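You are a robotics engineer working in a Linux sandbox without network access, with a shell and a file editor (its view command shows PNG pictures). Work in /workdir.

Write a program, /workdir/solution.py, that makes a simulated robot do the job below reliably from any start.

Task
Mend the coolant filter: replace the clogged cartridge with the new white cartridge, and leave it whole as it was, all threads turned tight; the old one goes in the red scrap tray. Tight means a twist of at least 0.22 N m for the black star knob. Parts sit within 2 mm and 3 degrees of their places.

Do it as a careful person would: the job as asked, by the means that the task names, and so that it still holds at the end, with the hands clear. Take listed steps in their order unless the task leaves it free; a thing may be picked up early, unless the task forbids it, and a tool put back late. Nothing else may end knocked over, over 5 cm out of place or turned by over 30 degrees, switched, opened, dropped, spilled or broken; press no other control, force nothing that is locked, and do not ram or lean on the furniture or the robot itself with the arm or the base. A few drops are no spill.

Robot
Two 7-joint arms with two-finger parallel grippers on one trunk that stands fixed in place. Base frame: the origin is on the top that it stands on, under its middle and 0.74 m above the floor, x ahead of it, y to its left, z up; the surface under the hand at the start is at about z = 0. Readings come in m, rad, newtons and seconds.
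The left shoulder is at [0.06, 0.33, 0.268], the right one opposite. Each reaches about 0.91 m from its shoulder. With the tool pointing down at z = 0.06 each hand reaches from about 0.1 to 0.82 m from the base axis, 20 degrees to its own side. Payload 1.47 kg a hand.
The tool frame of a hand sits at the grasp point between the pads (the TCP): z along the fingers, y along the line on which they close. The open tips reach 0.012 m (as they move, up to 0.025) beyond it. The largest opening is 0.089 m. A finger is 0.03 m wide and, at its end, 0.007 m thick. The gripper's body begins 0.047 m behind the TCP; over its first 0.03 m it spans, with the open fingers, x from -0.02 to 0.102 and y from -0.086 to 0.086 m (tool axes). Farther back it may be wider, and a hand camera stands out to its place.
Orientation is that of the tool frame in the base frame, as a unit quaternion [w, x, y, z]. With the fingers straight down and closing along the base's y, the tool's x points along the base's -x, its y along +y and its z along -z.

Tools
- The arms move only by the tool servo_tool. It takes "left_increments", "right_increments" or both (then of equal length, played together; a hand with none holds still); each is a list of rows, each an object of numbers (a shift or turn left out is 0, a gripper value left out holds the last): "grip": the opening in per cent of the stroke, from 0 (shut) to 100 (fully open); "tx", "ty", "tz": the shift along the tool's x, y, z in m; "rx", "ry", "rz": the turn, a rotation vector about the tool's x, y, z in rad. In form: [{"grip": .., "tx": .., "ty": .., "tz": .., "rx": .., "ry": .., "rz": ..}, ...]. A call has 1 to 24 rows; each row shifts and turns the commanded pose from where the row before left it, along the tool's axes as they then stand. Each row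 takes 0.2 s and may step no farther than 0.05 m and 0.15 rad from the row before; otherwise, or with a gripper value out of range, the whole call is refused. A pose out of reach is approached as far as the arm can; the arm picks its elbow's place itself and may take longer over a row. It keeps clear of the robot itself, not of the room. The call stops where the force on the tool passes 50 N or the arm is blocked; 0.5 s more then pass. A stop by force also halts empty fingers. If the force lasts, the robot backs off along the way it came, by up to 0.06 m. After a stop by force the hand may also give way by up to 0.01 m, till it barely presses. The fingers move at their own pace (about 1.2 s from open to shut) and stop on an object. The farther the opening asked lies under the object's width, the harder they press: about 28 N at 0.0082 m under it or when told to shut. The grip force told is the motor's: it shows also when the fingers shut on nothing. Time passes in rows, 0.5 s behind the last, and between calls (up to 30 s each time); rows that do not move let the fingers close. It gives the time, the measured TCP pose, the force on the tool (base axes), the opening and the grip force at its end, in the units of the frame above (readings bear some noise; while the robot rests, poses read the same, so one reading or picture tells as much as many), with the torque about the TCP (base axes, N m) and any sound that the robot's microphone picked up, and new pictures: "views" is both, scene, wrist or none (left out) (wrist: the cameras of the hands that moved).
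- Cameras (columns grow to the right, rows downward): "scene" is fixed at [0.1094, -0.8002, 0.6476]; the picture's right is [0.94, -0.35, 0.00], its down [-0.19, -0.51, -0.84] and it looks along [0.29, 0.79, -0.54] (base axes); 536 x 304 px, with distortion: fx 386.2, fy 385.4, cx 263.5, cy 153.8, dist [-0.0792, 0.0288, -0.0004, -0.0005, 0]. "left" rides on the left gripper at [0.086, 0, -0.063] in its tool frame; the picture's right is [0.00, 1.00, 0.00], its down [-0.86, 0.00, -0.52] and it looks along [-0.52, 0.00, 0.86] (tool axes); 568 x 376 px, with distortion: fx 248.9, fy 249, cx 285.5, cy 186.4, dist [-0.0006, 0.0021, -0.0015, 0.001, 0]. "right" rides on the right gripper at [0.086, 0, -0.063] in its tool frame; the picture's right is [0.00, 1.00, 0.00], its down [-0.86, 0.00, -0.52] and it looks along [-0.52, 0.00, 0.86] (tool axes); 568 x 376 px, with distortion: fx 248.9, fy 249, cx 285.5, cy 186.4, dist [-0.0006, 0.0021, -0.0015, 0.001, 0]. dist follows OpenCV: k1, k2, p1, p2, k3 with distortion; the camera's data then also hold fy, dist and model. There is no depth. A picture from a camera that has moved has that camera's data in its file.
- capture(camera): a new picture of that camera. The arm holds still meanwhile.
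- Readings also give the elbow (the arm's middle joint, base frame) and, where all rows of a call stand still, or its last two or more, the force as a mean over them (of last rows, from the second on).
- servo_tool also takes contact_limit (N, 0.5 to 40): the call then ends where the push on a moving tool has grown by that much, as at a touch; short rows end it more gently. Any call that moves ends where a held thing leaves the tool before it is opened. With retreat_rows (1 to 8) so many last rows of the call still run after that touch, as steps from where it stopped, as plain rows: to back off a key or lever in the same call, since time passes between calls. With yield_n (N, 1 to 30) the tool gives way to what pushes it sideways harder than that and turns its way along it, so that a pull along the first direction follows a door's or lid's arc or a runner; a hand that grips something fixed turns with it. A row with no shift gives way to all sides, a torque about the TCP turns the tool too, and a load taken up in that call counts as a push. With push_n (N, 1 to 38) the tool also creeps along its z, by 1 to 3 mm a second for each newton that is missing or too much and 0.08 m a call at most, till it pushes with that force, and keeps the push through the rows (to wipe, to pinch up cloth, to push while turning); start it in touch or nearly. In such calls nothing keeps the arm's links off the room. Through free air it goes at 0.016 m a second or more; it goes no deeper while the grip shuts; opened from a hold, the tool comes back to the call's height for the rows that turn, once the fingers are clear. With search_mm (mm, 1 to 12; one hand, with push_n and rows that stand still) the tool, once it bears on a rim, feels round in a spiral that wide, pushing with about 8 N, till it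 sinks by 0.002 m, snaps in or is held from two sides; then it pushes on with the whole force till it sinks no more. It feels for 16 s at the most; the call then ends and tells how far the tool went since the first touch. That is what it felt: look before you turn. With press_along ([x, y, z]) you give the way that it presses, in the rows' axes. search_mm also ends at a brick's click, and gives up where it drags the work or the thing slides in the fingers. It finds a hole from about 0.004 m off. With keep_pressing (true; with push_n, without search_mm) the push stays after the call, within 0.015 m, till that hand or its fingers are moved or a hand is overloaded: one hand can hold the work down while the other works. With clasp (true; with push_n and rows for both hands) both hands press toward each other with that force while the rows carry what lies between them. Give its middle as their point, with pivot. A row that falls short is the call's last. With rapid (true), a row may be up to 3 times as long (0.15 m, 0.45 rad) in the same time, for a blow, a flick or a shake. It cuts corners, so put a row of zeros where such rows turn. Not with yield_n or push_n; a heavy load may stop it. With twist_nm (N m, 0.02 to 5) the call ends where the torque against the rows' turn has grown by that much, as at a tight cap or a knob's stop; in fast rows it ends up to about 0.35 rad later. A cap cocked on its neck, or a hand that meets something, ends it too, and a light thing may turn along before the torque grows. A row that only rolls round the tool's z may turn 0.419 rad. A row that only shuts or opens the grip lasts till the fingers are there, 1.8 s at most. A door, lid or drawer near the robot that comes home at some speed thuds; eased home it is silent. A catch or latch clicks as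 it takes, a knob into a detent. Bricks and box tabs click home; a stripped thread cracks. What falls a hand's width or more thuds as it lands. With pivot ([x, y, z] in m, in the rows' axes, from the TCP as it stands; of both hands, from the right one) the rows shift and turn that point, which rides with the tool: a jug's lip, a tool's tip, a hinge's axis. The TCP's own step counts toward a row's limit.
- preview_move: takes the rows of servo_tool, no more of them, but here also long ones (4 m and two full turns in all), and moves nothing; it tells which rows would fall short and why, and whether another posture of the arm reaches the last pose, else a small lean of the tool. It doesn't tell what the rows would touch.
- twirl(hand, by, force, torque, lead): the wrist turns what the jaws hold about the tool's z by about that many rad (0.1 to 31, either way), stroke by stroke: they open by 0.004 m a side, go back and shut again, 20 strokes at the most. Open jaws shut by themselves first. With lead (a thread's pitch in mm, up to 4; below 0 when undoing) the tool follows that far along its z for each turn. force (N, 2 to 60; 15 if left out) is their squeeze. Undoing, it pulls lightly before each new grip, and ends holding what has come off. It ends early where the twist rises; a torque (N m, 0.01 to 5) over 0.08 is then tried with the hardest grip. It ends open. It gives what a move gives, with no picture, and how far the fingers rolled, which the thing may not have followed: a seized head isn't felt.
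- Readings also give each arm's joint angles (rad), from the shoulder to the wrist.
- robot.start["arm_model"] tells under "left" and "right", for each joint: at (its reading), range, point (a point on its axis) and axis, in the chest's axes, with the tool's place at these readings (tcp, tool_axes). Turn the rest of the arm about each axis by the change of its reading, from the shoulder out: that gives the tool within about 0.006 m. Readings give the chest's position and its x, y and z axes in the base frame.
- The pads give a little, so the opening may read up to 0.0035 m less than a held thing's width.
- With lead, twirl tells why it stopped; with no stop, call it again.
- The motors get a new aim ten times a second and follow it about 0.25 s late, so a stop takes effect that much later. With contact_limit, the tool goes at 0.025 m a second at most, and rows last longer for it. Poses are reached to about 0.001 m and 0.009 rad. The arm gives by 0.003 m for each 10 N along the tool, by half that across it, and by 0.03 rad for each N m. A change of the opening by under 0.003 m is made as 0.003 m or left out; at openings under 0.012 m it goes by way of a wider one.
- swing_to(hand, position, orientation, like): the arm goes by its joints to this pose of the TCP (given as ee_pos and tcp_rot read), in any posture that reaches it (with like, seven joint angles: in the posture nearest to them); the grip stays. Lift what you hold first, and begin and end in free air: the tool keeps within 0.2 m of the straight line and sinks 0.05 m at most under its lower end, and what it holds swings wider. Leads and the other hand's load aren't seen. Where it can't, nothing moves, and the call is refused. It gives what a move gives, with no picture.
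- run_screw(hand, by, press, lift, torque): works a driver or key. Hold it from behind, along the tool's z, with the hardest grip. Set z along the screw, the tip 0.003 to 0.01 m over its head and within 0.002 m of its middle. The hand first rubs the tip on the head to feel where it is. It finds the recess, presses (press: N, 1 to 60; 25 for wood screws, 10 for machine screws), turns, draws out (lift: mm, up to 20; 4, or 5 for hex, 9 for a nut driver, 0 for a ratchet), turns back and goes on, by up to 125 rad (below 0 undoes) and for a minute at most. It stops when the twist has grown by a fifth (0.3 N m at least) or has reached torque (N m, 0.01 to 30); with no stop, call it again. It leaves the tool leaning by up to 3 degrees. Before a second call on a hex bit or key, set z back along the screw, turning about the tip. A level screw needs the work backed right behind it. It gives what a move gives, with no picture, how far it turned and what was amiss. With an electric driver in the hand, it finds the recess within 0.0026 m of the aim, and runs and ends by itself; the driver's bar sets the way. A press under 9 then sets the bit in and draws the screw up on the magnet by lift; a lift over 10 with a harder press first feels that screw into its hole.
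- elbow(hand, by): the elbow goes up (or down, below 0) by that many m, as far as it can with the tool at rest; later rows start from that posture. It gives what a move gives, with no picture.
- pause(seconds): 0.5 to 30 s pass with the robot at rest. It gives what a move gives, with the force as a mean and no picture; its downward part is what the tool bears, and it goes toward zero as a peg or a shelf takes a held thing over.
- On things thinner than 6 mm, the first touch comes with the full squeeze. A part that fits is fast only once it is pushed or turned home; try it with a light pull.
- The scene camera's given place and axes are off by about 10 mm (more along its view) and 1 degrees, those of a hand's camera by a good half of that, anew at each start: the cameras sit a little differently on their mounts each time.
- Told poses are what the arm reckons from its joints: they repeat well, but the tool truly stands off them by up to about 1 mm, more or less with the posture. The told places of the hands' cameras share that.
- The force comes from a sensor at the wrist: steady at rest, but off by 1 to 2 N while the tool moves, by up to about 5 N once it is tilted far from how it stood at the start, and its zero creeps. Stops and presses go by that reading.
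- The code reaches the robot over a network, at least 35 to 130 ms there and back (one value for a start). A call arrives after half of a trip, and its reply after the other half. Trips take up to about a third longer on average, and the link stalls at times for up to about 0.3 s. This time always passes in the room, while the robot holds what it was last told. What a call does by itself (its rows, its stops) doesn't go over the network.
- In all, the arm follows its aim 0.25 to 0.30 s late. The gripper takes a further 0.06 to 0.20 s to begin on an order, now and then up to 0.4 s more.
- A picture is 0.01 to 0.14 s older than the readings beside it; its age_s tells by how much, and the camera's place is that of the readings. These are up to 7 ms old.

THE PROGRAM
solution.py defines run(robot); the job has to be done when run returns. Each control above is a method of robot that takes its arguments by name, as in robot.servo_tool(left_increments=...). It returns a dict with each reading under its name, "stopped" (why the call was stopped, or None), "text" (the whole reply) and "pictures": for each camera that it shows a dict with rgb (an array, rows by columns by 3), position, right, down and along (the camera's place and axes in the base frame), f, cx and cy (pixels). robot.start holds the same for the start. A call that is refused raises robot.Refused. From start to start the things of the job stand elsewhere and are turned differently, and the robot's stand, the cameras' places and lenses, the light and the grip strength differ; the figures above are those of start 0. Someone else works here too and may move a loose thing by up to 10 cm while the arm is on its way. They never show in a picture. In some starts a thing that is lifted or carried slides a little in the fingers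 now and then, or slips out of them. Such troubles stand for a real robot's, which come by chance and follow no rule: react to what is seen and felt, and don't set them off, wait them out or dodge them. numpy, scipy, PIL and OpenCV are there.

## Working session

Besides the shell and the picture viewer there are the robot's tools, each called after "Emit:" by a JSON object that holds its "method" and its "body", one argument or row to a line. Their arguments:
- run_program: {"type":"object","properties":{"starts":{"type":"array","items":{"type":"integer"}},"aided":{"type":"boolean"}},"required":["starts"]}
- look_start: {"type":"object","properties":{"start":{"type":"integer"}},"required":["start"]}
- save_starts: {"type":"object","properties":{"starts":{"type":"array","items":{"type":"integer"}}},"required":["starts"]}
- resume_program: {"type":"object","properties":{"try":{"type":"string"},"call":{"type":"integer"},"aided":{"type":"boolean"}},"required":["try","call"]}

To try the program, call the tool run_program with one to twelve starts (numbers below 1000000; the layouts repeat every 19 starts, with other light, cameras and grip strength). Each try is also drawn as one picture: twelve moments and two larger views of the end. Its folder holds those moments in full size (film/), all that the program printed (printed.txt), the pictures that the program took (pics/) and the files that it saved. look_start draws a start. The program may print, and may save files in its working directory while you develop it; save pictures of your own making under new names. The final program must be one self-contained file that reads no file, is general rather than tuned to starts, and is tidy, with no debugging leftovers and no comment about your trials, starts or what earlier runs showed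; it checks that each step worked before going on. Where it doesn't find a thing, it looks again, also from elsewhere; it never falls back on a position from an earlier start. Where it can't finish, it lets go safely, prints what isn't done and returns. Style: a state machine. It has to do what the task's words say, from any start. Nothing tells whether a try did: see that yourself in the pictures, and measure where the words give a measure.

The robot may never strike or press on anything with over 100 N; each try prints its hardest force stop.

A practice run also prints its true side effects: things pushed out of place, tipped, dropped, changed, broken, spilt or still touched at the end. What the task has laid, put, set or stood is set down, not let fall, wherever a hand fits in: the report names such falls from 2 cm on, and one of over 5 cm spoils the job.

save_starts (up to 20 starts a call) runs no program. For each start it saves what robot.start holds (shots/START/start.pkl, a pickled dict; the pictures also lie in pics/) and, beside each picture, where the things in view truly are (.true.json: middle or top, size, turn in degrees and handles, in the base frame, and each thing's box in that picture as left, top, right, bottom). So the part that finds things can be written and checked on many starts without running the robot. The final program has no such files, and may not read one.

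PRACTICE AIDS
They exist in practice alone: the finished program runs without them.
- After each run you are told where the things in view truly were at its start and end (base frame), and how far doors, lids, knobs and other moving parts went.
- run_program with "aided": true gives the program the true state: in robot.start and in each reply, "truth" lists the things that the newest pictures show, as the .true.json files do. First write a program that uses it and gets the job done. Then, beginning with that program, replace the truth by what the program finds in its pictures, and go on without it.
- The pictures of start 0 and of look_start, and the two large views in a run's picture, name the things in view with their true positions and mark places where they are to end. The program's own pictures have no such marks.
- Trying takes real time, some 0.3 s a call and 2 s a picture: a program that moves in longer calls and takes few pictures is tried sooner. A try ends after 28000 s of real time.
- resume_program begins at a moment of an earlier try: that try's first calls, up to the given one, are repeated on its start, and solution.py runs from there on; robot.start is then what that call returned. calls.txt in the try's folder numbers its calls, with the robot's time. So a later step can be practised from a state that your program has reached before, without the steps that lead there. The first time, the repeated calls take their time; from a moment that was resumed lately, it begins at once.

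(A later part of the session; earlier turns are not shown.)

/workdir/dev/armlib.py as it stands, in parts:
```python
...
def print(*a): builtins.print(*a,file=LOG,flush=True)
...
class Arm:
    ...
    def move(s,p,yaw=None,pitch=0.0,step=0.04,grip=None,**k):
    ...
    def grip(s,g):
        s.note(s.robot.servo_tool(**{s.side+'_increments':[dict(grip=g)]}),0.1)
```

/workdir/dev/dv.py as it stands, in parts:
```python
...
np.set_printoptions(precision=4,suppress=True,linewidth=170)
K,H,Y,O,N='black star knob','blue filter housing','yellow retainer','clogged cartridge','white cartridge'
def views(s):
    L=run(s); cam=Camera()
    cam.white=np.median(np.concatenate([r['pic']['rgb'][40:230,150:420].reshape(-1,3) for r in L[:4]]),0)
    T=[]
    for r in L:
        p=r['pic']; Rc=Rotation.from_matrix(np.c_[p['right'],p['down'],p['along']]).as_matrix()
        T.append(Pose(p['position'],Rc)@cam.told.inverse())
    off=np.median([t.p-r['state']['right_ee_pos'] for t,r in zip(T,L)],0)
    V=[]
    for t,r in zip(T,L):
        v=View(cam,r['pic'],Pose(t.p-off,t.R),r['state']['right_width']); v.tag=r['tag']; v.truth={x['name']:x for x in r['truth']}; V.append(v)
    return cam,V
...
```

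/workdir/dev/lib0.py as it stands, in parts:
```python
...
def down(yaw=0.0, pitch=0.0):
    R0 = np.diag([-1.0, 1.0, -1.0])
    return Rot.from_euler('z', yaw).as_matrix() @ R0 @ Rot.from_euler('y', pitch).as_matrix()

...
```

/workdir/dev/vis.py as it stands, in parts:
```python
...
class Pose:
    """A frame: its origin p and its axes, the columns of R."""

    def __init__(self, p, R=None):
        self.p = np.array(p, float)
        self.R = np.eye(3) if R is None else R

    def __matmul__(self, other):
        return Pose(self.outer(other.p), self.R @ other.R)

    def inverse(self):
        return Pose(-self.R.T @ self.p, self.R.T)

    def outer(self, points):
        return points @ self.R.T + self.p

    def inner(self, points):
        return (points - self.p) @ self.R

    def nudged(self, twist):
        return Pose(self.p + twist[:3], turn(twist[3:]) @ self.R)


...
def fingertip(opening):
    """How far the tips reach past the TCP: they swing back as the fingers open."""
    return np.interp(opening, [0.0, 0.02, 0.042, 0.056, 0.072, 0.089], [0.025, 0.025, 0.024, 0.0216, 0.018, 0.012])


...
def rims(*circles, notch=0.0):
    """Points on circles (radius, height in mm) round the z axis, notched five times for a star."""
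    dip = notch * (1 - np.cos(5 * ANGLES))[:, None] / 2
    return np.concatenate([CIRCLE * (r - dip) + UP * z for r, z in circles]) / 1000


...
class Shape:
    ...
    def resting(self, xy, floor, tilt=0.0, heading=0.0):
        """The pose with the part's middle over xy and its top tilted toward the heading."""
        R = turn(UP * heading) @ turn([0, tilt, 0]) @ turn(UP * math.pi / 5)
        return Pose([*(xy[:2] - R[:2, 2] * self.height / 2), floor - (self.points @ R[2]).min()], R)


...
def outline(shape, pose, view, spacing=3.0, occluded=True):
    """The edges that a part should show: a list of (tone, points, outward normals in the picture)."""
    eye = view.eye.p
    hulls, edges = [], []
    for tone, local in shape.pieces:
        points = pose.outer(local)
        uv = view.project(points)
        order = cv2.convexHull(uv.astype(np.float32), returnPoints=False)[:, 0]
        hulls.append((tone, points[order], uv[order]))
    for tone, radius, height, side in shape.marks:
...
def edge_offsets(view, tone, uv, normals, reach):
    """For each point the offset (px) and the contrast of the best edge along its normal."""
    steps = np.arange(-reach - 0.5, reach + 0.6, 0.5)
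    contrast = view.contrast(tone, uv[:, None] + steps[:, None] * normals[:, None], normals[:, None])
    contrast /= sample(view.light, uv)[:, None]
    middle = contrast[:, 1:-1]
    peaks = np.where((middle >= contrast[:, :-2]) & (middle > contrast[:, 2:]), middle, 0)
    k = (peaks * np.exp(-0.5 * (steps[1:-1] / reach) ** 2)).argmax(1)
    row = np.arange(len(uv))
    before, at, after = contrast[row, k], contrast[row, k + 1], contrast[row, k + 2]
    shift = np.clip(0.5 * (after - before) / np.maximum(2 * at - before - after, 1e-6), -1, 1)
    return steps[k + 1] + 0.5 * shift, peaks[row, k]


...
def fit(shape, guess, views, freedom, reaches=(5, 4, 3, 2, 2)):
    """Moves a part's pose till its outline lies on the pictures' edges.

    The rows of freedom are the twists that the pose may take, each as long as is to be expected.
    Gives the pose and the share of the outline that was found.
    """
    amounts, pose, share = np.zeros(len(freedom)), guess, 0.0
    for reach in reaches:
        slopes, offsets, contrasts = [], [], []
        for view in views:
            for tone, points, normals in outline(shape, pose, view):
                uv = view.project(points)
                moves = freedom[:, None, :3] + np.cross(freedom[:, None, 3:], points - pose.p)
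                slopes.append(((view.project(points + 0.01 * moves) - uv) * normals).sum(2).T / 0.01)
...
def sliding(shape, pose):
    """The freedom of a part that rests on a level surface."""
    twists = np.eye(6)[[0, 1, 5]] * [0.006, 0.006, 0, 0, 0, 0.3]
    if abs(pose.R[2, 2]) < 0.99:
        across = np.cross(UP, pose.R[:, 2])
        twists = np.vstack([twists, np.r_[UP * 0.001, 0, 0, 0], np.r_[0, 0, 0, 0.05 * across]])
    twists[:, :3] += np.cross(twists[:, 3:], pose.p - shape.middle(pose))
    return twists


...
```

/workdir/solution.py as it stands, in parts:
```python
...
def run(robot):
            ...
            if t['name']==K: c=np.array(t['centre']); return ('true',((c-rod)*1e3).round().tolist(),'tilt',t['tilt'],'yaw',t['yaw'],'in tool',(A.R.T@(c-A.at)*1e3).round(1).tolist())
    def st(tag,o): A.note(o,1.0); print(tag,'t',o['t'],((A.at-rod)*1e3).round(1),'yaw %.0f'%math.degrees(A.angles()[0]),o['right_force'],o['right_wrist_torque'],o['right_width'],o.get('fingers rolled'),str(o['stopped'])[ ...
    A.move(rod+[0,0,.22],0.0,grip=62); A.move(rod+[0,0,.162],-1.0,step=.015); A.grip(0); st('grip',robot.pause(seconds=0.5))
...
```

```bash
mkdir -p /workdir/src && cd /workdir/src && cat > p1_vision.py <<'E'
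"""Replaces the cartridge of the coolant filter, using the right arm and its hand camera.

The filter is a stack on a threaded rod: cartridge, retainer, housing and star knob. The state
machine in Job takes it apart, puts the clogged cartridge in the tray and builds it up again.
"""
import math
from dataclasses import dataclass, field, replace
from functools import cached_property

import cv2
import numpy as np
from scipy.optimize import least_squares
from scipy.spatial.transform import Rotation

UP = np.array([0.0, 0.0, 1.0])


class Setback(Exception):
    """A step did not work out."""


class OutOfReach(Setback):
    """The arm can't get there from its present posture."""


# ---------------------------------------------------------------------------- geometry

def turn(rotvec):
    return Rotation.from_rotvec(rotvec).as_matrix()


def wrap(angle):
    return (angle + math.pi) % (2 * math.pi) - math.pi


def toward(angle):
    return np.array([math.cos(angle), math.sin(angle), 0.0])


def apart(a, b):
    """The distance between two places, seen from above."""
    return math.hypot(a[0] - b[0], a[1] - b[1])


def level_grid(low, high, cell, z=0.0):
    x, y = np.meshgrid(np.arange(low[0], high[0], cell), np.arange(low[1], high[1], cell), indexing='ij')
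    return np.dstack([x, y, np.full_like(x, z)])


class Pose:
    """A frame: its origin p and its axes, the columns of R."""

    def __init__(self, p, R=None):
        self.p = np.array(p, float)
        self.R = np.eye(3) if R is None else R

    def __matmul__(self, other):
        return Pose(self.outer(other.p), self.R @ other.R)

    @property
    def axis(self):
        return self.R[:, 2]

    @property
    def tilt(self):
        return math.acos(np.clip(self.R[2, 2], -1, 1))

    def inverse(self):
        return Pose(-self.R.T @ self.p, self.R.T)

    def outer(self, points):
        return points @ self.R.T + self.p

    def inner(self, points):
        return (points - self.p) @ self.R

    def nudged(self, twist):
        return Pose(self.p + twist[:3], turn(twist[3:]) @ self.R)

    def twist_to(self, other):
        return np.r_[other.p - self.p, Rotation.from_matrix(other.R @ self.R.T).as_rotvec()]


# ---------------------------------------------------------------------------- the parts

ANGLES = np.linspace(0, 2 * math.pi, 60, endpoint=False)
CIRCLE = np.stack([np.cos(ANGLES), np.sin(ANGLES), 0 * ANGLES], 1)
LOBE = 2 * math.pi / 5


def rims(*circles, notch=0.0):
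    """Points on circles (radius, height in mm) round the z axis, notched five times for a star."""
    dip = notch * (1 - np.cos(5 * ANGLES))[:, None] / 2
    return np.concatenate([CIRCLE * (r - dip) + UP * z for r, z in circles]) / 1000


@dataclass
class Hold:
    """A way to pinch a part: how far up its axis, how wide it is there, and what ledge the fingers stay above."""
    height: float
    width: float
    ledge: float = 0.0


@dataclass
class Shape:
    """A part's looks: convex pieces (tone, points) and round marks (tone, radius, height, side) on its ends."""
    tone: str
    pieces: list
    marks: list
    rests: tuple
    standing: Hold
    lying: Hold
    inverted: Hold
    star: bool = False

    @cached_property
    def points(self):
        return np.concatenate([points for _, points in self.pieces])

    @property
    def height(self):
        return self.points[:, 2].max()

    @property
    def radius(self):
        return self.points[:, 0].max()

    def middle(self, pose):
        return pose.outer(UP * self.height / 2)

    def hold(self, pose):
        return self.standing if pose.tilt < 0.2 else self.inverted if pose.tilt > 2.9 else self.lying

    def resting(self, xy, floor, tilt=0.0, heading=0.0, spin=0.0):
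        """The pose with the part's middle over xy and its top tilted toward the heading."""
        R = turn(UP * heading) @ turn([0, tilt, 0]) @ turn(UP * spin)
        return Pose([*(xy[:2] - R[:2, 2] * self.height / 2), floor - (self.points @ R[2]).min()], R)


KNOB = Shape(
    'dark',
    [('dark', rims((9.1, 0), (9.1, 12))), ('dark', rims((16.5, 11.2), (18.3, 13), (18.3, 21.1), (16.5, 22.9), notch=4))],
    [('yellow', 5.8, 23, 1)],
    (0, 63, 90, 180), Hold(0.0166, 0.034), Hold(0.017, 0.034), Hold(0.003, 0.018, 0.011), star=True)
HOUSING = Shape(
    'blue',
    [('blue', rims((27.8, 0), (27.8, 84.4), (24.1, 88.4)))],
    [('dark', 4.4, 88.5, 1), ('dark', 25, 0, -1)],
    (0, 90, 180), Hold(0.0664, 0.056), Hold(0.05, 0.056), Hold(0.022, 0.056))
RETAINER = Shape(
    'yellow',
    [('yellow', rims((8, 0), (8, 5.4))), ('yellow', rims((17.8, 5.4), (17.8, 9.3))),
     ('yellow', rims((10.6, 9.3), (10.6, 20.4), (9.6, 21.4)))],
    [('dark', 4.3, 21.2, 1), ('dark', 4.3, 0, -1)],
    (0, 121, 180), Hold(0.0215, 0.022, 0.009), Hold(0.0075, 0.036), Hold(0.0075, 0.036))
CARTRIDGE = Shape(
    'dark',
    [('dark', rims((20.9, 0), (20.9, 4.6))), (None, rims((20, 4.6), (20, 59.4))), ('dark', rims((20.9, 59.4), (20.9, 64)))],
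    [('dark', 8.8, 64, 1), ('dark', 8.8, 0, -1)],
    (0, 90), Hold(0.052, 0.041), Hold(0.034, 0.041), Hold(0.012, 0.041))

BASE_TOP = 0.042
ROD_TIP = 0.143
KNOB_TOP = 0.154
PITCH_MM = 1.25
TIGHT = 0.3
TRAY_SIZE = np.array([0.17, 0.13])
TRAY_RIM = 0.035
TRAY_FLOOR = 0.004


@dataclass(eq=False)
class Part:
    """A loose part. Its place is 'rod', 'bench', 'tray', 'hand' or 'lost'; seat is its height on the rod."""
    name: str
    shape: Shape
    seat: float
    place: str = 'rod'
    pose: Pose = None
    yaw: float = None
    mistaken: list = field(default_factory=list)


# ---------------------------------------------------------------------------- the hand's camera

TONES = {'dark': (-0.33, -0.33, -0.33), 'blue': (-1.0, 0.0, 1.0), 'yellow': (0.5, 0.5, -1.0)}
SHARP = 0.04


def fingertip(opening):
    """How far the tips reach past the TCP: they swing back as the fingers open."""
    return np.interp(opening, [0.0, 0.02, 0.042, 0.056, 0.072, 0.089], [0.025, 0.025, 0.024, 0.0216, 0.018, 0.012])


def finger_boxes(opening):
    tip, inside = fingertip(opening), opening / 2
    boxes = []
    for half, near, far, back, front in ((0.016, -0.0005, 0.008, -0.06, 0.001), (0.016, 0.0, 0.014, -0.06, -0.018),
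                                         (0.019, 0.004, 0.028, -0.09, -0.04), (0.019, 0.0, 0.055, -0.12, -0.06)):
        low, high = np.array([-half, inside + near, tip + back]), np.array([half, inside + far, tip + front])
        boxes += [(low, high), (low * [1, -1, 1], high * [1, -1, 1])]
    return boxes


def picture_pose(picture):
    axes = np.column_stack([picture['right'], picture['down'], picture['along']])
    return Pose(picture['position'], Rotation.from_matrix(axes).as_matrix())


def sample(image, uv):
    flat = uv.reshape(-1, uv.shape[-2], 2).astype(np.float32)
    return cv2.remap(image, flat, None, cv2.INTER_LINEAR).reshape(uv.shape[:-1] + image.shape[2:])


class Camera:
    """Where the camera sits on the tool, as told and as measured, and how the bare bench looks to it."""

    def __init__(self, told):
        self.told = self.mount = told
        self.grey = None

    def balance(self, views):
        self.grey = np.median(np.concatenate([view.picture['rgb'][40:230, 150:420].reshape(-1, 3) for view in views]), 0)

    def calibrate(self, sightings, point):
        """Fits the mount and the place of one point to its pixels in several views. Gives the point and the usual miss."""
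        def misses(x):
            self.mount = self.told.nudged(x[:6])
            return np.array([view.project(point + [*x[6:], 0]) - uv for view, uv in sightings])

        best = least_squares(lambda x: np.r_[misses(x).ravel() / 0.3, x[:6] / 0.01], np.zeros(8), x_scale=0.001, loss='soft_l1').x
        return point + [*best[6:], 0], np.median(np.linalg.norm(misses(best), axis=1))


class View:
    """A picture, with the tool's pose and opening when it was taken."""

    def __init__(self, camera, picture, tool, opening):
        self.camera, self.picture, self.tool, self.opening = camera, picture, tool, opening
        self.slopes = {}

    @property
    def eye(self):
        return self.tool @ self.camera.mount

    @cached_property
    def rgb(self):
        return (self.picture['rgb'] / self.camera.grey).astype(np.float32)

    @cached_property
    def light(self):
        return cv2.GaussianBlur(self.rgb.max(2), (0, 0), 3) + 0.15

    @cached_property
    def bare(self):
        """1 where the picture shows the bare bench: wide, smooth and grey."""
        rgb = cv2.GaussianBlur(self.rgb, (0, 0), 1.2)
        level = rgb.mean(2)
        grey = (np.ptp(rgb, axis=2) < 0.1 * level + 0.02) & (level > 0.5) & (level < 1.45)
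        smooth = np.hypot(*np.gradient(level)) < 0.035 * level
        mask = cv2.morphologyEx((grey & smooth).astype(np.uint8), cv2.MORPH_OPEN, np.ones((5, 5)))
        count, labels, stats, _ = cv2.connectedComponentsWithStats(mask, connectivity=4)
        return ((stats[:, cv2.CC_STAT_AREA] > 2500) & (np.arange(count) > 0))[labels].astype(np.float32)

    def project(self, points):
        local = self.eye.inner(points)
        x, y = np.moveaxis(local[..., :2] / np.maximum(local[..., 2:], 0.01), -1, 0)
        lens = self.picture
        k1, k2, p1, p2, _ = lens['dist']
        rr = np.minimum(x * x + y * y, 3.0)
        radial = 1 + k1 * rr + k2 * rr * rr
        u = x * radial + 2 * p1 * x * y + p2 * (rr + 2 * x * x)
        v = y * radial + 2 * p2 * x * y + p1 * (rr + 2 * y * y)
        return np.stack([u * lens['f'] + lens['cx'], v * lens['fy'] + lens['cy']], -1)

    def shows(self, points):
        """Tells for each point whether it lies in the picture and clear of the fingers."""
        uv = self.project(points)
        shown = np.all((uv > 3) & (uv < np.array(self.picture['rgb'].shape[1::-1]) - 4), -1)
        eye = self.camera.mount.p
        rays = self.tool.inner(points) - eye
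        rays[np.abs(rays) < 1e-9] = 1e-9
        for low, high in finger_boxes(self.opening):
            a, b = (low - eye) / rays, (high - eye) / rays
            enter, leave = np.minimum(a, b).max(-1), np.maximum(a, b).min(-1)
            shown &= ~((enter < leave) & (enter < 1) & (leave > 0))
        return shown

    def shows_bare(self, points):
        return self.shows(points) & (sample(self.bare, self.project(points)) > 0.5)

    def tone(self, name):
        return self.rgb @ np.float32(TONES[name])

    def contrast(self, name, uv, normals, blur=0.7):
        """How steeply a tone falls off along the normals."""
        if (name, blur) not in self.slopes:
            image = cv2.GaussianBlur(self.tone(name), (0, 0), blur)
            self.slopes[name, blur] = np.dstack(np.gradient(image)[::-1]) * max(1.0, blur)
        return -(sample(self.slopes[name, blur], uv) * normals).sum(-1)

    def brightness(self, uv):
        return np.maximum(sample(self.light, uv), 0.15)


# ---------------------------------------------------------------------------- finding things in pictures

def outline(shape, pose, view, spacing=3.0):
    """The edges that a part should show: a list of (tone, points, outward normals in the picture)."""
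    eye = view.eye.p
    bodies = [(tone, pose.outer(points)) for tone, points in shape.pieces]
    for tone, radius, height, side in shape.marks:
        points = pose.outer(rims((radius, height)))
        sight = eye - points[0]
        if side * (sight @ pose.axis) > 0.25 * np.linalg.norm(sight):
            bodies.append((tone, points))
    hulls = []
    for tone, points in bodies:
        uv = view.project(points)
        order = cv2.convexHull(uv.astype(np.float32), returnPoints=False)[:, 0]
        sides = np.roll(uv[order], -1, 0) - uv[order]
        lengths = np.linalg.norm(sides, axis=1) + 1e-9
        hulls.append((tone, points[order], uv[order], lengths, sides[:, ::-1] * [1, -1] / lengths[:, None]))
    edges = []
    for i, (tone, corners, _, lengths, normals) in enumerate(hulls):
        if tone is None:
            continue
        ends = np.cumsum(lengths)
        along = np.linspace(0, ends[-1], int(np.clip(ends[-1] / spacing, 12, 400)), endpoint=False)
        k = np.searchsorted(ends, along)
        rest = ((ends[k] - along) / lengths[k])[:, None]
        points = corners[k] * rest + np.roll(corners, -1, 0)[k] * (1 - rest)
        keep = np.ones(len(points), bool)
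        for j in (i - 1, i + 1):
            if 0 <= j and max(i, j) < len(shape.pieces):
                other, _, other_uv, _, other_normals = hulls[j]
                free = ((view.project(points)[:, None] - other_uv) * other_normals).sum(2).max(1) > 0.3
                if other != tone:
                    free |= (pose.inner(points)[:, :2] * ((eye - points) @ pose.R)[:, :2]).sum(1) > 0
                keep &= free
        if keep.any():
            edges.append((tone, points[keep], normals[k][keep]))
    return edges


def edge_offsets(view, tone, uv, normals, reach):
    """For each point the offset (px) and the contrast of the best edge along its normal."""
    steps = np.arange(-reach - 0.5, reach + 0.6, 0.5)
    contrast = view.contrast(tone, uv[:, None] + steps[:, None] * normals[:, None], normals[:, None])
    contrast /= view.brightness(uv)[:, None]
    middle = contrast[:, 1:-1]
    peaks = np.where((middle >= contrast[:, :-2]) & (middle > contrast[:, 2:]), middle, 0)
    k = (peaks * np.exp(-0.5 * (steps[1:-1] / reach) ** 2)).argmax(1)
    row = np.arange(len(uv))
    before, at, after = contrast[row, k], contrast[row, k + 1], contrast[row, k + 2]
    shift = np.clip(0.5 * (after - before) / np.maximum(2 * at - before - after, 1e-6), -1, 1)
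    return steps[k + 1] + 0.5 * shift, peaks[row, k]


def fit(shape, guess, views, freedom, reaches=(5, 4, 3, 2, 2), shown=0.6):
    """Moves a part's pose till its outline lies on the pictures' edges.

    The rows of freedom are the twists that the pose may take, each as long as is to be expected.
    Gives the share of the outline that was found, of which at least `shown` counts, and the pose.
    """
    amounts, pose, share = np.zeros(len(freedom)), guess, 0.0
    for reach in reaches:
        slopes, offsets, contrasts, total = [], [], [], 0
        for view in views:
            for tone, points, normals in outline(shape, pose, view):
                total += len(points)
                keep = view.shows(points)
                if keep.any():
                    points, normals = points[keep], normals[keep]
                    uv = view.project(points)
                    moves = freedom[:, None, :3] + np.cross(freedom[:, None, 3:], points - pose.p)
                    slopes.append(((view.project(points + 0.01 * moves) - uv) * normals).sum(2).T / 0.01)
                    offset, contrast = edge_offsets(view, tone, uv, normals, reach)
                    offsets.append(offset)
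                    contrasts.append(contrast)
        if not slopes:
            return 0.0, pose
        slopes, offsets = np.concatenate(slopes), np.concatenate(offsets)
        trust = np.clip(np.concatenate(contrasts) / SHARP, 0, 1)
        step = np.zeros(len(freedom))
        for _ in range(4):
            weighted = slopes.T * trust ** 2 / (1 + ((offsets - slopes @ step) / (0.35 * reach)) ** 2) ** 2
            step = np.linalg.solve(weighted @ slopes + np.eye(len(step)), weighted @ offsets - amounts)
        amounts += step
        pose = guess.nudged(amounts @ freedom)
        share = float(np.sum(trust * np.exp(-0.5 * (offsets - slopes @ step) ** 2)) / max(len(trust), shown * total))
    return share, pose


def about(point, pose, shifts, turns):
    """Twists for a pose: plain shifts, and turns round a point."""
    return np.array([np.r_[shift, 0, 0, 0] for shift in shifts] + [np.r_[np.cross(w, pose.p - point), w] for w in turns])


def sliding(shape, pose):
    """The freedom of a part that rests on a level surface."""
    shifts, turns = [[0.006, 0, 0], [0, 0.006, 0]], [0.3 * UP]
    if shape.hold(pose) is shape.lying:
        shifts.append(0.001 * UP)
        turns += [0.05 * np.cross(UP, pose.axis), 0.3 * pose.axis]
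    return about(shape.middle(pose), pose, shifts, turns)


def blobs(view, shape, around, span, z):
    """The places on a level where the picture shows patches of a part's tone and size, the plainest first."""
    cell = 0.004
    grid = level_grid(around[:2] - span, around[:2] + span, cell, z)
    seen = view.shows(grid).astype(np.float32)
    image = -np.log(view.rgb.max(2) + 0.1) if shape.tone == 'dark' else view.tone(shape.tone) / view.light
    value = sample(image, view.project(grid))

    def mean(width):
        return cv2.GaussianBlur(value * seen, (0, 0), width / cell) / (cv2.GaussianBlur(seen, (0, 0), width / cell) + 1e-3)

    response = (mean(0.4 * shape.radius) - mean(1.5 * shape.radius)) * seen
    peaks = (response == cv2.dilate(response, np.ones((9, 9)))) & (response > 0.05)
    return grid[peaks][np.argsort(-response[peaks])]


def match(shape, view, place, floor, rests):
    """Tries the ways that a part can rest near a place, and gives the likeliest poses."""
    span = min(0.036, 0.6 * shape.height)
    shifts = level_grid([-span, -span], [span + 1e-6, span + 1e-6], 0.003).reshape(-1, 1, 3)
    scale = view.picture['f'] / np.linalg.norm(place - view.eye.p)
    found = []
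    for tilt in rests:
        headings = range(0, 360, 15) if tilt % 180 else range(0, 72, 18) if shape.star else [0]
        scored = []
        for heading in headings:
            pose = shape.resting(place, floor, math.radians(tilt), math.radians(heading), LOBE / 2)
            hits = []
            for tone, points, normals in outline(shape, pose, view, 0.004 * scale):
                uv = view.project(points + shifts)
                contrast = view.contrast(tone, uv, normals, max(1, round(0.0015 * scale))) / view.brightness(uv)
                hits.append(np.clip(contrast / (1.5 * SHARP), -0.5, 1))
            score = np.concatenate(hits, 1).mean(1)
            scored.append((score.max(), Pose(pose.p + shifts[score.argmax(), 0], pose.R)))
        found += best_first(scored)[:4 if tilt % 180 else 1]
    poses = [pose for score, pose in found if score > 0.3]
    if shape.star:
        poses += [pose @ Pose([0, 0, 0], turn(UP * LOBE / 2)) for pose in poses if shape.hold(pose) is shape.lying]
    return poses


def best_first(scored):
    return sorted(scored, key=lambda entry: -entry[0])


def find(shape, view, around, span, floor_at, rests, count):
    """The likely poses of a part, as (share of its outline found, pose). floor_at gives None where it can't be."""
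    places = blobs(view, shape, around, span, (floor_at(around) or 0.0) + 0.7 * shape.height)
    places = [place for place in places if floor_at(place) is not None][:count]
    guesses = [guess for place in places for guess in match(shape, view, place, floor_at(place), rests)]
    found = [fit(shape, guess, [view], sliding(shape, guess)) for guess in guesses]
    return best_first((share, pose) for share, pose in found if floor_at(shape.middle(pose)) is not None)


def agreed(shape, finds, tolerance):
    """Ranks the finds of several views by the shares of the two views that show them best."""
    def alike(a, b):
        return apart(shape.middle(a), shape.middle(b)) < tolerance and abs(a.tilt - b.tilt) < 0.3

    ranked = []
    for found in finds:
        for share, pose in found:
            others = [s for other in finds if other is not found for s, p in other if alike(pose, p)]
            ranked.append((share + min(share, max(others, default=0.0)), pose))
    return best_first(ranked)


def brass_ring(view, near, span):
    """The pixel at the middle of the brass insert in the knob's top, or None."""
    spokes = CIRCLE[::2]
    places = level_grid(near[:2] - span, near[:2] + span, 0.0005, KNOB_TOP).reshape(-1, 1, 3)
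    yellow = view.tone('yellow')
    inner, outer = (sample(yellow, view.project(places + radius * spokes)) for radius in (0.0048, 0.009))
    score = np.minimum(inner, 0.5).mean(1) - np.abs(outer).mean(1)
    middle, radius = places[score.argmax(), 0].copy(), 0.0056
    steps = np.linspace(-0.002, 0.002, 41)
    for _ in range(4):
        uv = view.project(middle + spokes[:, None] * (radius + steps)[:, None])
        normals = uv[:, -1] - uv[:, 0]
        normals /= np.linalg.norm(normals, axis=1)[:, None]
        edges = steps[view.contrast('yellow', uv, normals[:, None]).argmax(1)]
        change = np.linalg.lstsq(np.c_[spokes[:, :2], np.ones(len(spokes))], edges, rcond=None)[0]
        middle[:2] += change[:2]
        radius += change[2]
    sound = score.max() > 0.05 and 0.0045 < radius < 0.0072 and view.shows(middle + 0.006 * spokes).all()
    return view.project(middle) if sound else None


def is_clogged(view, pose):
    """Tells whether a cartridge's pleats are brown; None if too little of them shows."""
    points = pose.outer(rims((20, 15), (20, 25), (20, 35), (20, 45)))
    sight = view.eye.p - points
    facing = (sight * ((pose.inner(points) * [1, 1, 0]) @ pose.R.T)).sum(1) > 0.003 * np.linalg.norm(sight, axis=1)
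    points = points[facing & view.shows(points)]
    if len(points) < 10:
        return None
    red, _, blue = np.median(sample(view.rgb, view.project(points)), 0)
    return bool(red - blue > 0.28 * (red + blue))


def find_tray(views, around, span):
    """The pose of the red tray, or None."""
    cell = 0.005
    grid = level_grid(around[:2] - span, around[:2] + span, cell, TRAY_RIM - 0.005)
    evidence = np.zeros(grid.shape[:2], np.float32)
    for view in views:
        red, green, blue = np.moveaxis(sample(view.rgb, view.project(grid)), -1, 0)
        evidence += view.shows(grid) & (red > 2 * np.maximum(green, blue)) & (red > 0.2)
        evidence -= 2 * view.shows_bare(grid)
    evidence = np.clip(evidence, -1, 1)
    offsets = level_grid([-0.11, -0.11], [0.111, 0.111], cell)
    pull = 0.02 * np.linalg.norm(grid[..., :2] - around[:2], axis=2) / span
    found = []
    for angle in np.radians(range(0, 180, 6)):
        R = turn(UP * angle)
        inside = np.all(np.abs(offsets @ R)[..., :2] < TRAY_SIZE / 2, -1).astype(np.float32)
        score = cv2.filter2D(evidence, -1, inside / inside.sum(), borderType=cv2.BORDER_CONSTANT) - pull
        found.append((score.max(), Pose(grid.reshape(-1, 3)[score.argmax()] * [1, 1, 0], R)))
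    score, pose = best_first(found)[0]
    return pose if score > 0.25 else None
E
cat > p2_motion.py <<'E'


# ---------------------------------------------------------------------------- stances and the arm
#
# A stance is an array (x, y, z, yaw, pitch) for the TCP. The fingers close along a level line; with
# pitch 0 they point down, and a pitch over 0 leans the wrist toward the yaw, with the camera on top.

SHOULDER = np.array([0.06, -0.33])
STROKE = 0.089
PITCH_RANGE = (-0.5, 1.13)
YAW, PITCH = 3, 4


def attitudes(stances):
    return Rotation.from_euler('ZY', stances[..., YAW:] + [0, math.pi]).as_matrix()


def pose_of(stance):
    return Pose(stance[:3], attitudes(stance))


def free_yaw(place):
    """The yaw at which the last joint stands in the middle of its range."""
    return math.atan2(place[1] - SHOULDER[1], place[0] - SHOULDER[0]) - math.pi


def stance_at(point, yaw, pitch=0.0):
    return np.array([*point, free_yaw(point) + wrap(yaw - free_yaw(point)), pitch])


def stance_with(point, local, yaw, pitch):
    """The stance that brings a point of the tool frame to a point of the base frame."""
    return stance_at(point - attitudes(np.array([0, 0, 0, yaw, pitch])) @ local, yaw, pitch)


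def raised(stance, by):
    return stance + [0, 0, by, 0, 0]


def at_height(stance, z):
    return raised(stance, z - stance[2])


def line(start, goal, step=0.03):
    change = goal - start
    count = math.ceil(max(np.linalg.norm(change[:3]) / step, np.linalg.norm(change[YAW:]) / 0.12, 1))
    return np.linspace(start, goal, count + 1)[1:]


def arc(start, goal, bow):
    """A path round the shoulder, bowed outward by that much half way."""
    ends = [np.array([apart(s, SHOULDER), free_yaw(s), *s[2:]]) for s in (start, goal)]
    change = ends[1] - ends[0]
    length = math.hypot(change[0], change[1] * max(ends[0][0], ends[1][0])) + math.pi * abs(bow)
    count = math.ceil(max(length / 0.035, np.linalg.norm(change[YAW:]) / 0.12, 1))
    path = np.linspace(*ends, count + 1)[1:]
    reach = path[:, 0] + bow * np.sin(np.linspace(0, math.pi, count + 1)[1:])
    path[:, :2] = SHOULDER - reach[:, None] * np.c_[np.cos(path[:, 1]), np.sin(path[:, 1])]
    return path


def strain(stance):
    """A cost that grows as the wrist nears the ends of its reach or of its last joint."""
    reach = apart(pose_of(stance).outer(-0.27 * UP), SHOULDER)
    roll = free_yaw(stance) - stance[YAW]
    return 15 * max(0.18 - reach, reach - 0.6, 0) + 3 * max(abs(roll) - 2.5, 0) + 0.03 * abs(roll + 2.0)


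def hand_spheres(opening):
    """The hand and the wrist as spheres (x, y, z, radius) in the tool frame."""
    tip, side = fingertip(opening), opening / 2
    finger = np.array([[-0.009, side + 0.003, tip - 0.006, 0.006], [0.009, side + 0.003, tip - 0.006, 0.006],
                       [-0.007, side + 0.005, tip - 0.022, 0.009], [0.007, side + 0.005, tip - 0.022, 0.009],
                       [0, side + 0.01, tip - 0.045, 0.017], [0, side + 0.019, tip - 0.075, 0.024]])
    body = [[0, 0, -0.092, 0.045], [0, 0, -0.14, 0.047], [0, 0, -0.19, 0.05], [0, 0, -0.24, 0.055], [0, 0, -0.3, 0.09],
            [0.05, 0, -0.095, 0.03], [0.08, 0, -0.07, 0.028]]
    return np.vstack([finger, finger * [1, -1, 1, 1], body])


class Arm:
    """One arm. It reckons the commanded pose from its own rows and keeps it near the measured one."""

    def __init__(self, robot, side):
        self.robot, self.side = robot, side
        self.load = None
        self.aim = Pose([0, 0, 0])
        self.note(robot.start, 1.0)

    def note(self, reply, trust):
        self.reply = reply
        w, x, y, z = reply[f'{self.side}_tcp_rot']
        self.tool = Pose(reply[f'{self.side}_ee_pos'], Rotation.from_quat([x, y, z, w]).as_matrix())
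        self.width = reply[f'{self.side}_width']
        self.joints = reply[f'{self.side}_joint angles']
        self.aim = self.aim.nudged(trust * self.aim.twist_to(self.tool))
        if self.load and self.width < 0.5 * self.load:
            self.load, self.aim = None, self.tool
            raise Setback('it slipped out of the fingers')
        return reply

    @property
    def stance(self):
        across = self.aim.R[:, 1]
        near = free_yaw(self.aim.p) - self.joints[6]
        yaw = near + wrap(math.atan2(-across[0], across[1]) - near)
        return np.array([*self.aim.p, yaw, math.atan2(-self.aim.axis @ toward(yaw), -self.aim.axis[2])])

    def rows(self, stances):
        poses = [self.aim] + [pose_of(stance) for stance in stances]
        steps = [Pose([0, 0, 0]).twist_to(a.inverse() @ b) for a, b in zip(poses, poses[1:])]
        return [dict(zip(('tx', 'ty', 'tz', 'rx', 'ry', 'rz'), map(float, step))) for step in steps]

    def servo(self, rows, **options):
        return self.robot.servo_tool(**{f'{self.side}_increments': rows}, **options)

    def reaches(self, stances):
        picks = np.unique(np.linspace(0, len(stances) - 1, 24).round().astype(int))
        reply = self.robot.preview_move(**{f'{self.side}_increments': self.rows(stances[picks])})
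        return 'every row is in reach' in reply['text']

    def follow(self, stances, **options):
        """Moves through the stances. Tells whether a touch ended the move."""
        for first in range(0, len(stances), 24):
            chunk = stances[first:first + 24]
            reply = self.servo(self.rows(chunk), **options)
            self.aim = pose_of(chunk[-1])
            short = np.linalg.norm(reply[f'{self.side}_ee_pos'] - self.aim.p) > 0.005
            self.note(reply, 1.0 if reply['stopped'] or short else 0.25)
            if reply['stopped'] and 'contact_limit' in options:
                return True
            if reply['stopped']:
                raise Setback(reply['stopped'])
            if short:
                raise OutOfReach('the arm fell short')
        return False

    def go(self, goal, step=0.03):
        self.follow(line(self.stance, goal, step))

    def feel(self, goal, limit, step=0.004):
        return self.follow(line(self.stance, goal, step), contact_limit=limit)

    def rest(self, **options):
        return self.note(self.servo([{}], **options), 0.0)

    def open(self, opening=STROKE):
        self.load = None
        self.note(self.servo([{'grip': min(100.0, 100 * opening / STROKE)}]), 0.1)

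    def shut(self):
        self.note(self.servo([{'grip': 0}]), 0.1)

    def twirl(self, **options):
        return self.note(self.robot.twirl(hand=self.side, **options), 1.0)['stopped']

    def feel_for_hole(self):
        self.note(self.servo([{}] * 3, push_n=6, search_mm=4), 1.0)

    def swing(self, stance, like):
        x, y, z, w = map(float, Rotation.from_matrix(attitudes(stance)).as_quat())
        self.note(self.robot.swing_to(hand=self.side, position=stance[:3].tolist(), orientation=[w, x, y, z], like=like), 1.0)

    def raise_elbow(self):
        if abs(self.joints[2]) > 0.45:
            self.note(self.robot.elbow(hand=self.side, by=0.3), 0.5)


# ---------------------------------------------------------------------------- the bench

CELL = 0.005
GRID = level_grid([-0.14, -0.8], [0.8, 0.5], CELL)
TALL, LOW = 0.28, 0.06

# The robot's own stand, as upright columns (x, y, radius, bottom, top): arm bases, camera post, its bracket and pole.
STAND = np.array(
    [[0.06, y, 0.07, 0.0, 0.32] for y in (-0.33, 0.33)] + [[0, 0, 0.05, 0.0, 0.045], [0, 0, 0.03, 0.0, 0.11]]
    + [[x, 0, 0.03, 0.075, 0.11] for x in (-0.08, -0.04, 0.02, 0.04)] + [[0.055, y, 0.015, 0.075, 0.11] for y in (-0.015, 0.015)]
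    + [[-0.25 * (z - 0.08), 0, 0.03, z, z + 0.04] for z in np.arange(0.1, 0.7, 0.04)])


def disc(diameter):
    size = round(diameter / CELL) | 1
    return cv2.getStructuringElement(cv2.MORPH_ELLIPSE, (size, size))


def distance_to(mask):
    return cv2.distanceTransform((~mask).astype(np.uint8), cv2.DIST_L2, cv2.DIST_MASK_PRECISE) * CELL


def lookup(chart, points):
    index = np.clip(np.round((points[..., :2] - GRID[0, 0, :2]) / CELL).astype(int), 0, np.array(chart.shape) - 1)
    return chart[index[..., 0], index[..., 1]]


def gap(sideways, upward):
    """The signed distance to an upright body, from the distances to its side and to its top or bottom."""
    return np.hypot(np.maximum(sideways, 0), np.maximum(upward, 0)) + np.minimum(np.maximum(sideways, upward), 0)


class Bench:
    """What stands where: a chart of the bench from the survey, and the filter, the tray and the parts on it."""

    def __init__(self, parts):
        self.parts = parts
        self.rod = self.tray = None
        self.blocked = []

    def chart(self, views):
        """Whatever no view shows as bare bench is in the way: wide things count as tall, others as low."""
        bare = np.any([view.shows_bare(GRID) for view in views], 0)
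        _, labels, stats, _ = cv2.connectedComponentsWithStats(bare.astype(np.uint8), connectivity=4)
        covered = labels != 1 + stats[1:, cv2.CC_STAT_AREA].argmax()
        self.to_covered = distance_to(covered)
        covered &= (GRID[..., 0] > 0.12) & (self.to_known(GRID) > 0.025)
        wide = cv2.morphologyEx(covered.astype(np.uint8), cv2.MORPH_OPEN, disc(0.17))
        tall = covered & (cv2.dilate(wide, disc(0.09)) > 0)
        self.to_tall = distance_to(tall) - distance_to(~tall)
        self.to_low = distance_to(cv2.morphologyEx(covered.astype(np.uint8), cv2.MORPH_OPEN, disc(0.025)) > 0)

    def in_tray(self, points, margin=0.0):
        return np.all(np.abs(self.tray.inner(points)[..., :2]) < TRAY_SIZE / 2 - margin, -1)

    def columns(self, skip=None):
        """All known things as columns, but for one part; to skip a part on the rod leaves out the whole stack."""
        columns = list(STAND) + [[*place[:2], 0.03, 0.0, LOW] for place in self.blocked]
        if self.rod is not None:
            columns += [[*self.rod[:2], 0.07, 0.0, 0.012], [*self.rod[:2], 0.055, 0.0, BASE_TOP + 0.003]]
            if skip is None or skip.place != 'rod':
                columns.append([*self.rod[:2], 0.03, 0.0, KNOB_TOP])
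        if self.tray is not None:
            rim = CIRCLE[:, :2] / np.abs(CIRCLE[:, :2]).max(1, keepdims=True) * TRAY_SIZE / 2
            columns += [[x, y, 0.006, 0.0, TRAY_RIM] for x, y, _ in self.tray.outer(np.c_[rim, np.zeros(len(rim))])]
        for part in self.parts:
            if part is not skip and part.place in ('bench', 'tray'):
                points, middle = part.pose.outer(part.shape.points), part.shape.middle(part.pose)
                columns.append([*middle[:2], np.linalg.norm((points - middle)[:, :2], axis=1).max(), 0.0, points[:, 2].max()])
        return np.array(columns)

    def to_known(self, points):
        """The distance, seen from above, to the nearest known thing."""
        nearest = np.min([np.hypot(points[..., 0] - x, points[..., 1] - y) - r for x, y, r, _, _ in self.columns()], 0)
        return nearest if self.tray is None else np.where(self.in_tray(points), 0.0, nearest)

    def clearance(self, stances, spheres, columns, floor=-1.0):
        """How near spheres that ride on the tool come to anything, over all the stances."""
        middles = stances[:, None, :3] + np.einsum('nij,kj->nki', attitudes(stances), spheres[:, :3])
        x, y, z = np.moveaxis(middles[..., None], -2, 0)
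        across = np.hypot(x - columns[:, 0], y - columns[:, 1]) - columns[:, 2]
        gaps = [gap(across, np.maximum(columns[:, 3] - z, z - columns[:, 4])).min(-1), middles[..., 2] - floor,
                gap(lookup(self.to_tall, middles), middles[..., 2] - TALL), gap(lookup(self.to_low, middles), middles[..., 2] - LOW)]
        return (np.min(gaps, 0) - spheres[:, 3]).min()

    def floor_for(self, part):
        """A function that gives the height on which the part would rest at a place, or None if it can't be there."""
        taken = [(column[:2], column[2]) for column in STAND if column[3] == 0] + [(self.rod, 0.04)]
        taken += [(other.shape.middle(other.pose), other.shape.radius + 0.005) for other in self.parts
                  if other is not part and other.place in ('bench', 'tray')]
        taken += [(place, 0.015) for place in part.mistaken]

        def floor_at(place):
            if lookup(self.to_tall, place) < -0.02 or any(apart(place, middle) < radius for middle, radius in taken):
                return None
            return TRAY_FLOOR if self.tray is not None and self.in_tray(place) else 0.0
        return floor_at

    def free_spots(self, count):
        """Places to set a part down, as (cost, place): bare all round, in easy reach and near the filter."""
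        places = GRID[::4, ::4].reshape(-1, 3)
        room = np.minimum(lookup(self.to_covered, places), self.to_known(places))
        reach = np.linalg.norm(places[:, :2] - SHOULDER, axis=1)
        cost = 12 * np.maximum(0.11 - room, 0) + 8 * np.maximum(np.abs(reach - 0.41) - 0.14, 0)
        cost += 0.5 * np.linalg.norm((places - self.rod)[:, :2], axis=1) + 100 * (room < 0.05)
        spots = []
        for _ in range(count):
            spots.append((cost.min(), places[cost.argmin()]))
            cost[np.linalg.norm(places - spots[-1][1], axis=1) < 0.07] = np.inf
        return spots
E
cat > p3_job.py <<'E'


# ---------------------------------------------------------------------------- the job

HOME = np.array([0.27, -0.1, 0.38, 0.0, 0.0])
HOME_JOINTS = [0.85, -0.5, 0.0, 2.0, 0.0, 1.5, -2.3]
LEFT_PARKING = np.array([0.3, 0.55, 0.4, 1.3])
STATIONS = [HOME[:3], np.array([0.33, -0.4, 0.38]), np.array([0.27, 0.12, 0.38])]
HOVER = 0.05
SPARE = 0.026
MARGIN = 0.015
FOUND = 0.6
PATIENCE = 10


class Job:
    """The state machine. Each state does one thing, checks it and returns the next state, or raises Setback."""

    def __init__(self, robot):
        self.robot = robot
        self.arm = Arm(robot, 'right')
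        self.camera = Camera(self.arm.tool.inverse() @ picture_pose(robot.start['pictures']['right']))
        self.knob = Part('star knob', KNOB, 0.131)
        self.housing = Part('housing', HOUSING, BASE_TOP)
        self.retainer = Part('retainer', RETAINER, 0.101)
        self.old = Part('clogged cartridge', CARTRIDGE, BASE_TOP)
        self.new = Part('new cartridge', CARTRIDGE, BASE_TOP, 'lost')
        self.bench = Bench([self.knob, self.housing, self.retainer, self.old, self.new])
        self.steps = [(self.knob, 'bench'), (self.housing, 'bench'), (self.retainer, 'bench'), (self.old, 'tray'),
                      (self.new, 'rod'), (self.retainer, 'rod'), (self.housing, 'rod'), (self.knob, 'rod')]
        self.overview = []
        self.ready = False
        self.tries = 0
        self.grip = self.hold = self.rod_yaw = None

    @property
    def part(self):
        return self.steps[0][0]

    @property
    def goal(self):
        return self.steps[0][1]

    def run(self):
        state = self.prepare
        while state is not None:
            try:
                state = state()
            except (Setback, self.robot.Refused) as trouble:
                print(f'{self.part.name if self.ready else "survey"}: {trouble}')
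                state = self.again(self.reset_posture if isinstance(trouble, OutOfReach) else self.recover)

    def again(self, state):
        self.tries += 1
        return state if self.tries <= PATIENCE else self.give_up

    # ------------------------------------------------------------------------ getting to know the bench

    def prepare(self):
        left = Arm(self.robot, 'left')
        start = left.stance
        left.go(at_height(start, max(start[2], LEFT_PARKING[2])))
        left.go(np.r_[LEFT_PARKING[:3], start[YAW] + wrap(LEFT_PARKING[YAW] - start[YAW]), 0.0])
        self.go_home()
        self.arm.open()
        return self.survey

    def survey(self):
        self.overview, finds = [], []
        self.bench.rod = self.bench.tray = None
        for station in STATIONS:
            views = []
            for roll, pitch in ((-2.3, 0.35), (-0.75, 0.35), (0.85, 0.35), (2.0, 0.0)):
                self.arm.follow(arc(self.arm.stance, stance_at(station, free_yaw(station) - roll, pitch), 0.0))
                views.append(self.look())
            self.arm.raise_elbow()
            if self.camera.grey is None:
                self.camera.balance(views)
            self.overview += views
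            self.bench.chart(self.overview)
            finds += [find(HOUSING, view, station, 0.35, self.base_at, (0,), 6) for view in views]
            ranked, self.bench.tray = agreed(HOUSING, finds, 0.05), find_tray(self.overview, HOME, 0.5)
            if ranked and ranked[0][0] > 1.0 and self.bench.tray is not None:
                self.bench.rod = ranked[0][1].p * [1, 1, 0]
                self.bench.chart(self.overview)
                return self.calibrate
        raise Setback('the filter or the tray is not in sight')

    def base_at(self, place):
        return BASE_TOP if lookup(self.bench.to_tall, place) > -0.02 else None

    def calibrate(self):
        """Looks at the knob's insert from all round, to measure both the camera's mount and the rod's place."""
        top, sightings, miss = self.bench.rod + KNOB_TOP * UP, [], np.inf
        for roll, ahead, side, height in ((1.3, 0.0, 0.0, 0.11), (1.3, 0.0, 0.0, 0.04), (-0.4, 0.03, 0.05, 0.04), (-0.4, 0.03, -0.05, 0.04),
                                          (-2.0, 0.03, -0.05, 0.04), (-2.0, 0.03, 0.05, 0.04), (-2.0, 0.0, 0.0, 0.11), (-2.0, 0.0, 0.0, 0.035)):
            self.travel(self.clear_above(stance_with(top, [ahead, side, height], free_yaw(top) - roll, 0.0)))
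            view = self.look()
            ring = brass_ring(view, top, 0.04 if len(sightings) < 3 else 0.02)
            if ring is not None:
                sightings.append((view, ring))
                top, miss = self.camera.calibrate(sightings, top)
        if len(sightings) < 6 or miss > 0.8:
            self.camera.mount = self.camera.told
            raise Setback('the views of the knob do not agree')
        distant = [(view, brass_ring(view, top, 0.005)) for view in self.overview]
        top, _ = self.camera.calibrate(sightings + [(view, ring) for view, ring in distant if ring is not None], top)
        self.bench.rod = top * [1, 1, 0]
        return self.take_stock

    def take_stock(self):
        for part in self.bench.parts:
            part.pose = Pose(self.bench.rod + part.seat * UP)
        self.bench.tray = find_tray(self.overview, self.bench.tray.p, 0.2) or self.bench.tray
        self.bench.chart(self.overview)
        finds = [self.sightings(self.new, view, HOME, 0.45, (0,), 8) for view in self.overview]
        ranked = self.standing_out(self.new, finds, self.overview)
        if ranked and ranked[0][0] > FOUND:
            self.new.place, self.new.pose = 'bench', ranked[0][1]
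            self.bench.chart(self.overview)
        self.ready, self.tries = True, 0
        return self.locate

    # ------------------------------------------------------------------------ taking a part

    def locate(self):
        """Looks at the part from just above its grasp, until it is seen where the hand is about to take it."""
        part = self.part
        if part.place == 'lost':
            return self.search
        for _ in range(4):
            self.hover_over(part)
            before, pose = part.pose, self.spot(part, self.look())
            if pose is None:
                part.yaw += 2.0
                part.place = 'lost'
                raise Setback('it is not where it was expected')
            part.pose = pose
            if np.linalg.norm(pose.p - before.p) < 0.008 and pose.axis @ before.axis > 0.97:
                return self.grasp
        raise Setback('it does not stay in one place')

    def search(self):
        """Looks for the part from all round its last place, and then from farther off."""
        part = self.part
        self.arm.open()
        last = part.shape.middle(part.pose) * [1, 1, 0]
        views, finds, ranked = [], [], []
        for station, span in [(last + 0.24 * UP, 0.25)] + [(station, 0.35) for station in STATIONS]:
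            for roll in (-2.1, 0.0, 2.1):
                stance = self.clear_above(stance_at(station, free_yaw(station) - roll, 0.35))
                if self.arm.reaches(np.vstack(self.route(stance))):
                    self.travel(stance)
                    views.append(self.look())
                    finds.append(self.sightings(part, views[-1], station, span, part.shape.rests, 5))
            ranked = self.standing_out(part, finds, views)
            if ranked and ranked[0][0] > 2 * FOUND:
                break
        if ranked and ranked[0][0] > FOUND:
            part.place, part.pose = 'bench', ranked[0][1]
        else:
            self.travel(self.clear_above(stance_at(self.bench.rod + 0.2 * UP, free_yaw(self.bench.rod) + 2.0)))
            pose = self.on_rod(part, self.look())
            if pose is None:
                raise Setback('it is nowhere in sight')
            part.place, part.pose = 'rod', pose
        return self.locate

    def grasp(self):
        part = self.part
        self.reach_round(part)
        if part.place != 'rod':
            share, pose = fit(part.shape, part.pose, [self.look()], sliding(part.shape, part.pose), shown=0.3)
            if share < 0.4 or apart(part.shape.middle(pose), part.shape.middle(part.pose)) > 0.005:
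                raise Setback('it is no longer between the fingers')
            part.pose = pose
        self.pinch(part)
        return self.unscrew if part is self.knob and part.place == 'rod' else self.lift

    def unscrew(self):
        for _ in range(7):
            stop = self.arm.twirl(by=-31, lead=-PITCH_MM)
            if stop and 'come off' in stop:
                return self.lift
            if stop:
                raise Setback(stop)
        raise Setback('it does not come off its thread')

    def lift(self):
        part, start = self.part, self.arm.stance
        on_rod = part.place == 'rod'
        part.place, self.arm.load = 'hand', self.arm.width
        if on_rod:
            self.rod_yaw = part.yaw
            self.arm.go(raised(start, ROD_TIP + MARGIN - (self.arm.tool @ self.grip).p[2]), 0.02)
        else:
            way_out = self.way_out(start)
            if way_out.any():
                self.arm.go(raised(start, 0.004))
                self.arm.go(raised(start, 0.004) + way_out, 0.01)
            self.arm.go(raised(start, HOVER) + way_out, 0.02)
        self.arm.raise_elbow()
        if self.goal == 'tray':
            return self.discard
        return self.insert if self.goal == 'rod' and self.held_square() else self.set_down

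    # ------------------------------------------------------------------------ putting it where it belongs

    def set_down(self):
        """Stands the part on a free spot, as upright as the wrist allows."""
        part = self.part
        skew = math.atan2(-self.grip.axis[0], -self.grip.axis[2])
        pitch = np.clip(-skew, *PITCH_RANGE)
        if abs(pitch + skew) > 0.55:
            pitch = np.clip(math.copysign(math.pi / 2, skew) - skew, *PITCH_RANGE)
        spots = self.bench.free_spots(3 if abs(pitch) < 0.3 else 10)
        self.lower(self.hover_with(part, spots, 0.0 if self.held_square() else pitch))
        pose = self.spot(part, self.look())
        if pose is None:
            part.place = 'lost'
            raise Setback('it is not where it was set down')
        part.pose = pose
        if self.goal == 'bench' and pose.tilt < 0.2:
            return self.advance
        return self.again(self.locate)

    def discard(self):
        part, bench = self.part, self.bench
        for _ in range(4):
            stance = self.hover_with(part, [(0.0, bench.tray.p + TRAY_FLOOR * UP)], 0.0, 0.12)
            before, bench.tray = bench.tray, self.look_for_tray()
            if apart(before.p, bench.tray.p) < 0.02:
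                break
        else:
            raise Setback('the tray does not stay in one place')
        self.lower(stance)
        pose = self.spot(part, self.look())
        self.travel(self.clear_above(raised(self.arm.stance, 0.1)))
        bench.tray = self.look_for_tray()
        part.pose = pose or part.pose
        if pose is None or not bench.in_tray(part.shape.middle(pose), 0.015):
            raise Setback('it is not in the tray')
        part.place = 'tray'
        return self.advance

    def insert(self):
        """Lowers the part over the rod, and feels for the way on where it catches."""
        part, rod = self.part, self.bench.rod
        stance = self.hover_with(part, [(0.0, rod + (KNOB_TOP + MARGIN + 0.005) * UP)], 0.0, 0.0, self.rod_yaw)
        if not self.regauge() or not self.held_square():
            return self.set_down
        self.arm.go(stance_with(rod + (ROD_TIP + 0.007) * UP, self.grip.p, stance[YAW], 0.0), 0.01)
        seated = stance_with(rod + part.seat * UP, self.grip.p, stance[YAW], 0.0)
        if not self.arm.feel(raised(seated, -0.006), 3):
            raise Setback('it met nothing on the rod')
        for _ in range(1 if part is self.knob else 3):
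            if self.height_over_seat() > 0.0015:
                self.arm.feel_for_hole()
                self.regauge()
        if self.height_over_seat() > (0.013 if part is self.knob else 0.003):
            raise Setback('it does not go down the rod')
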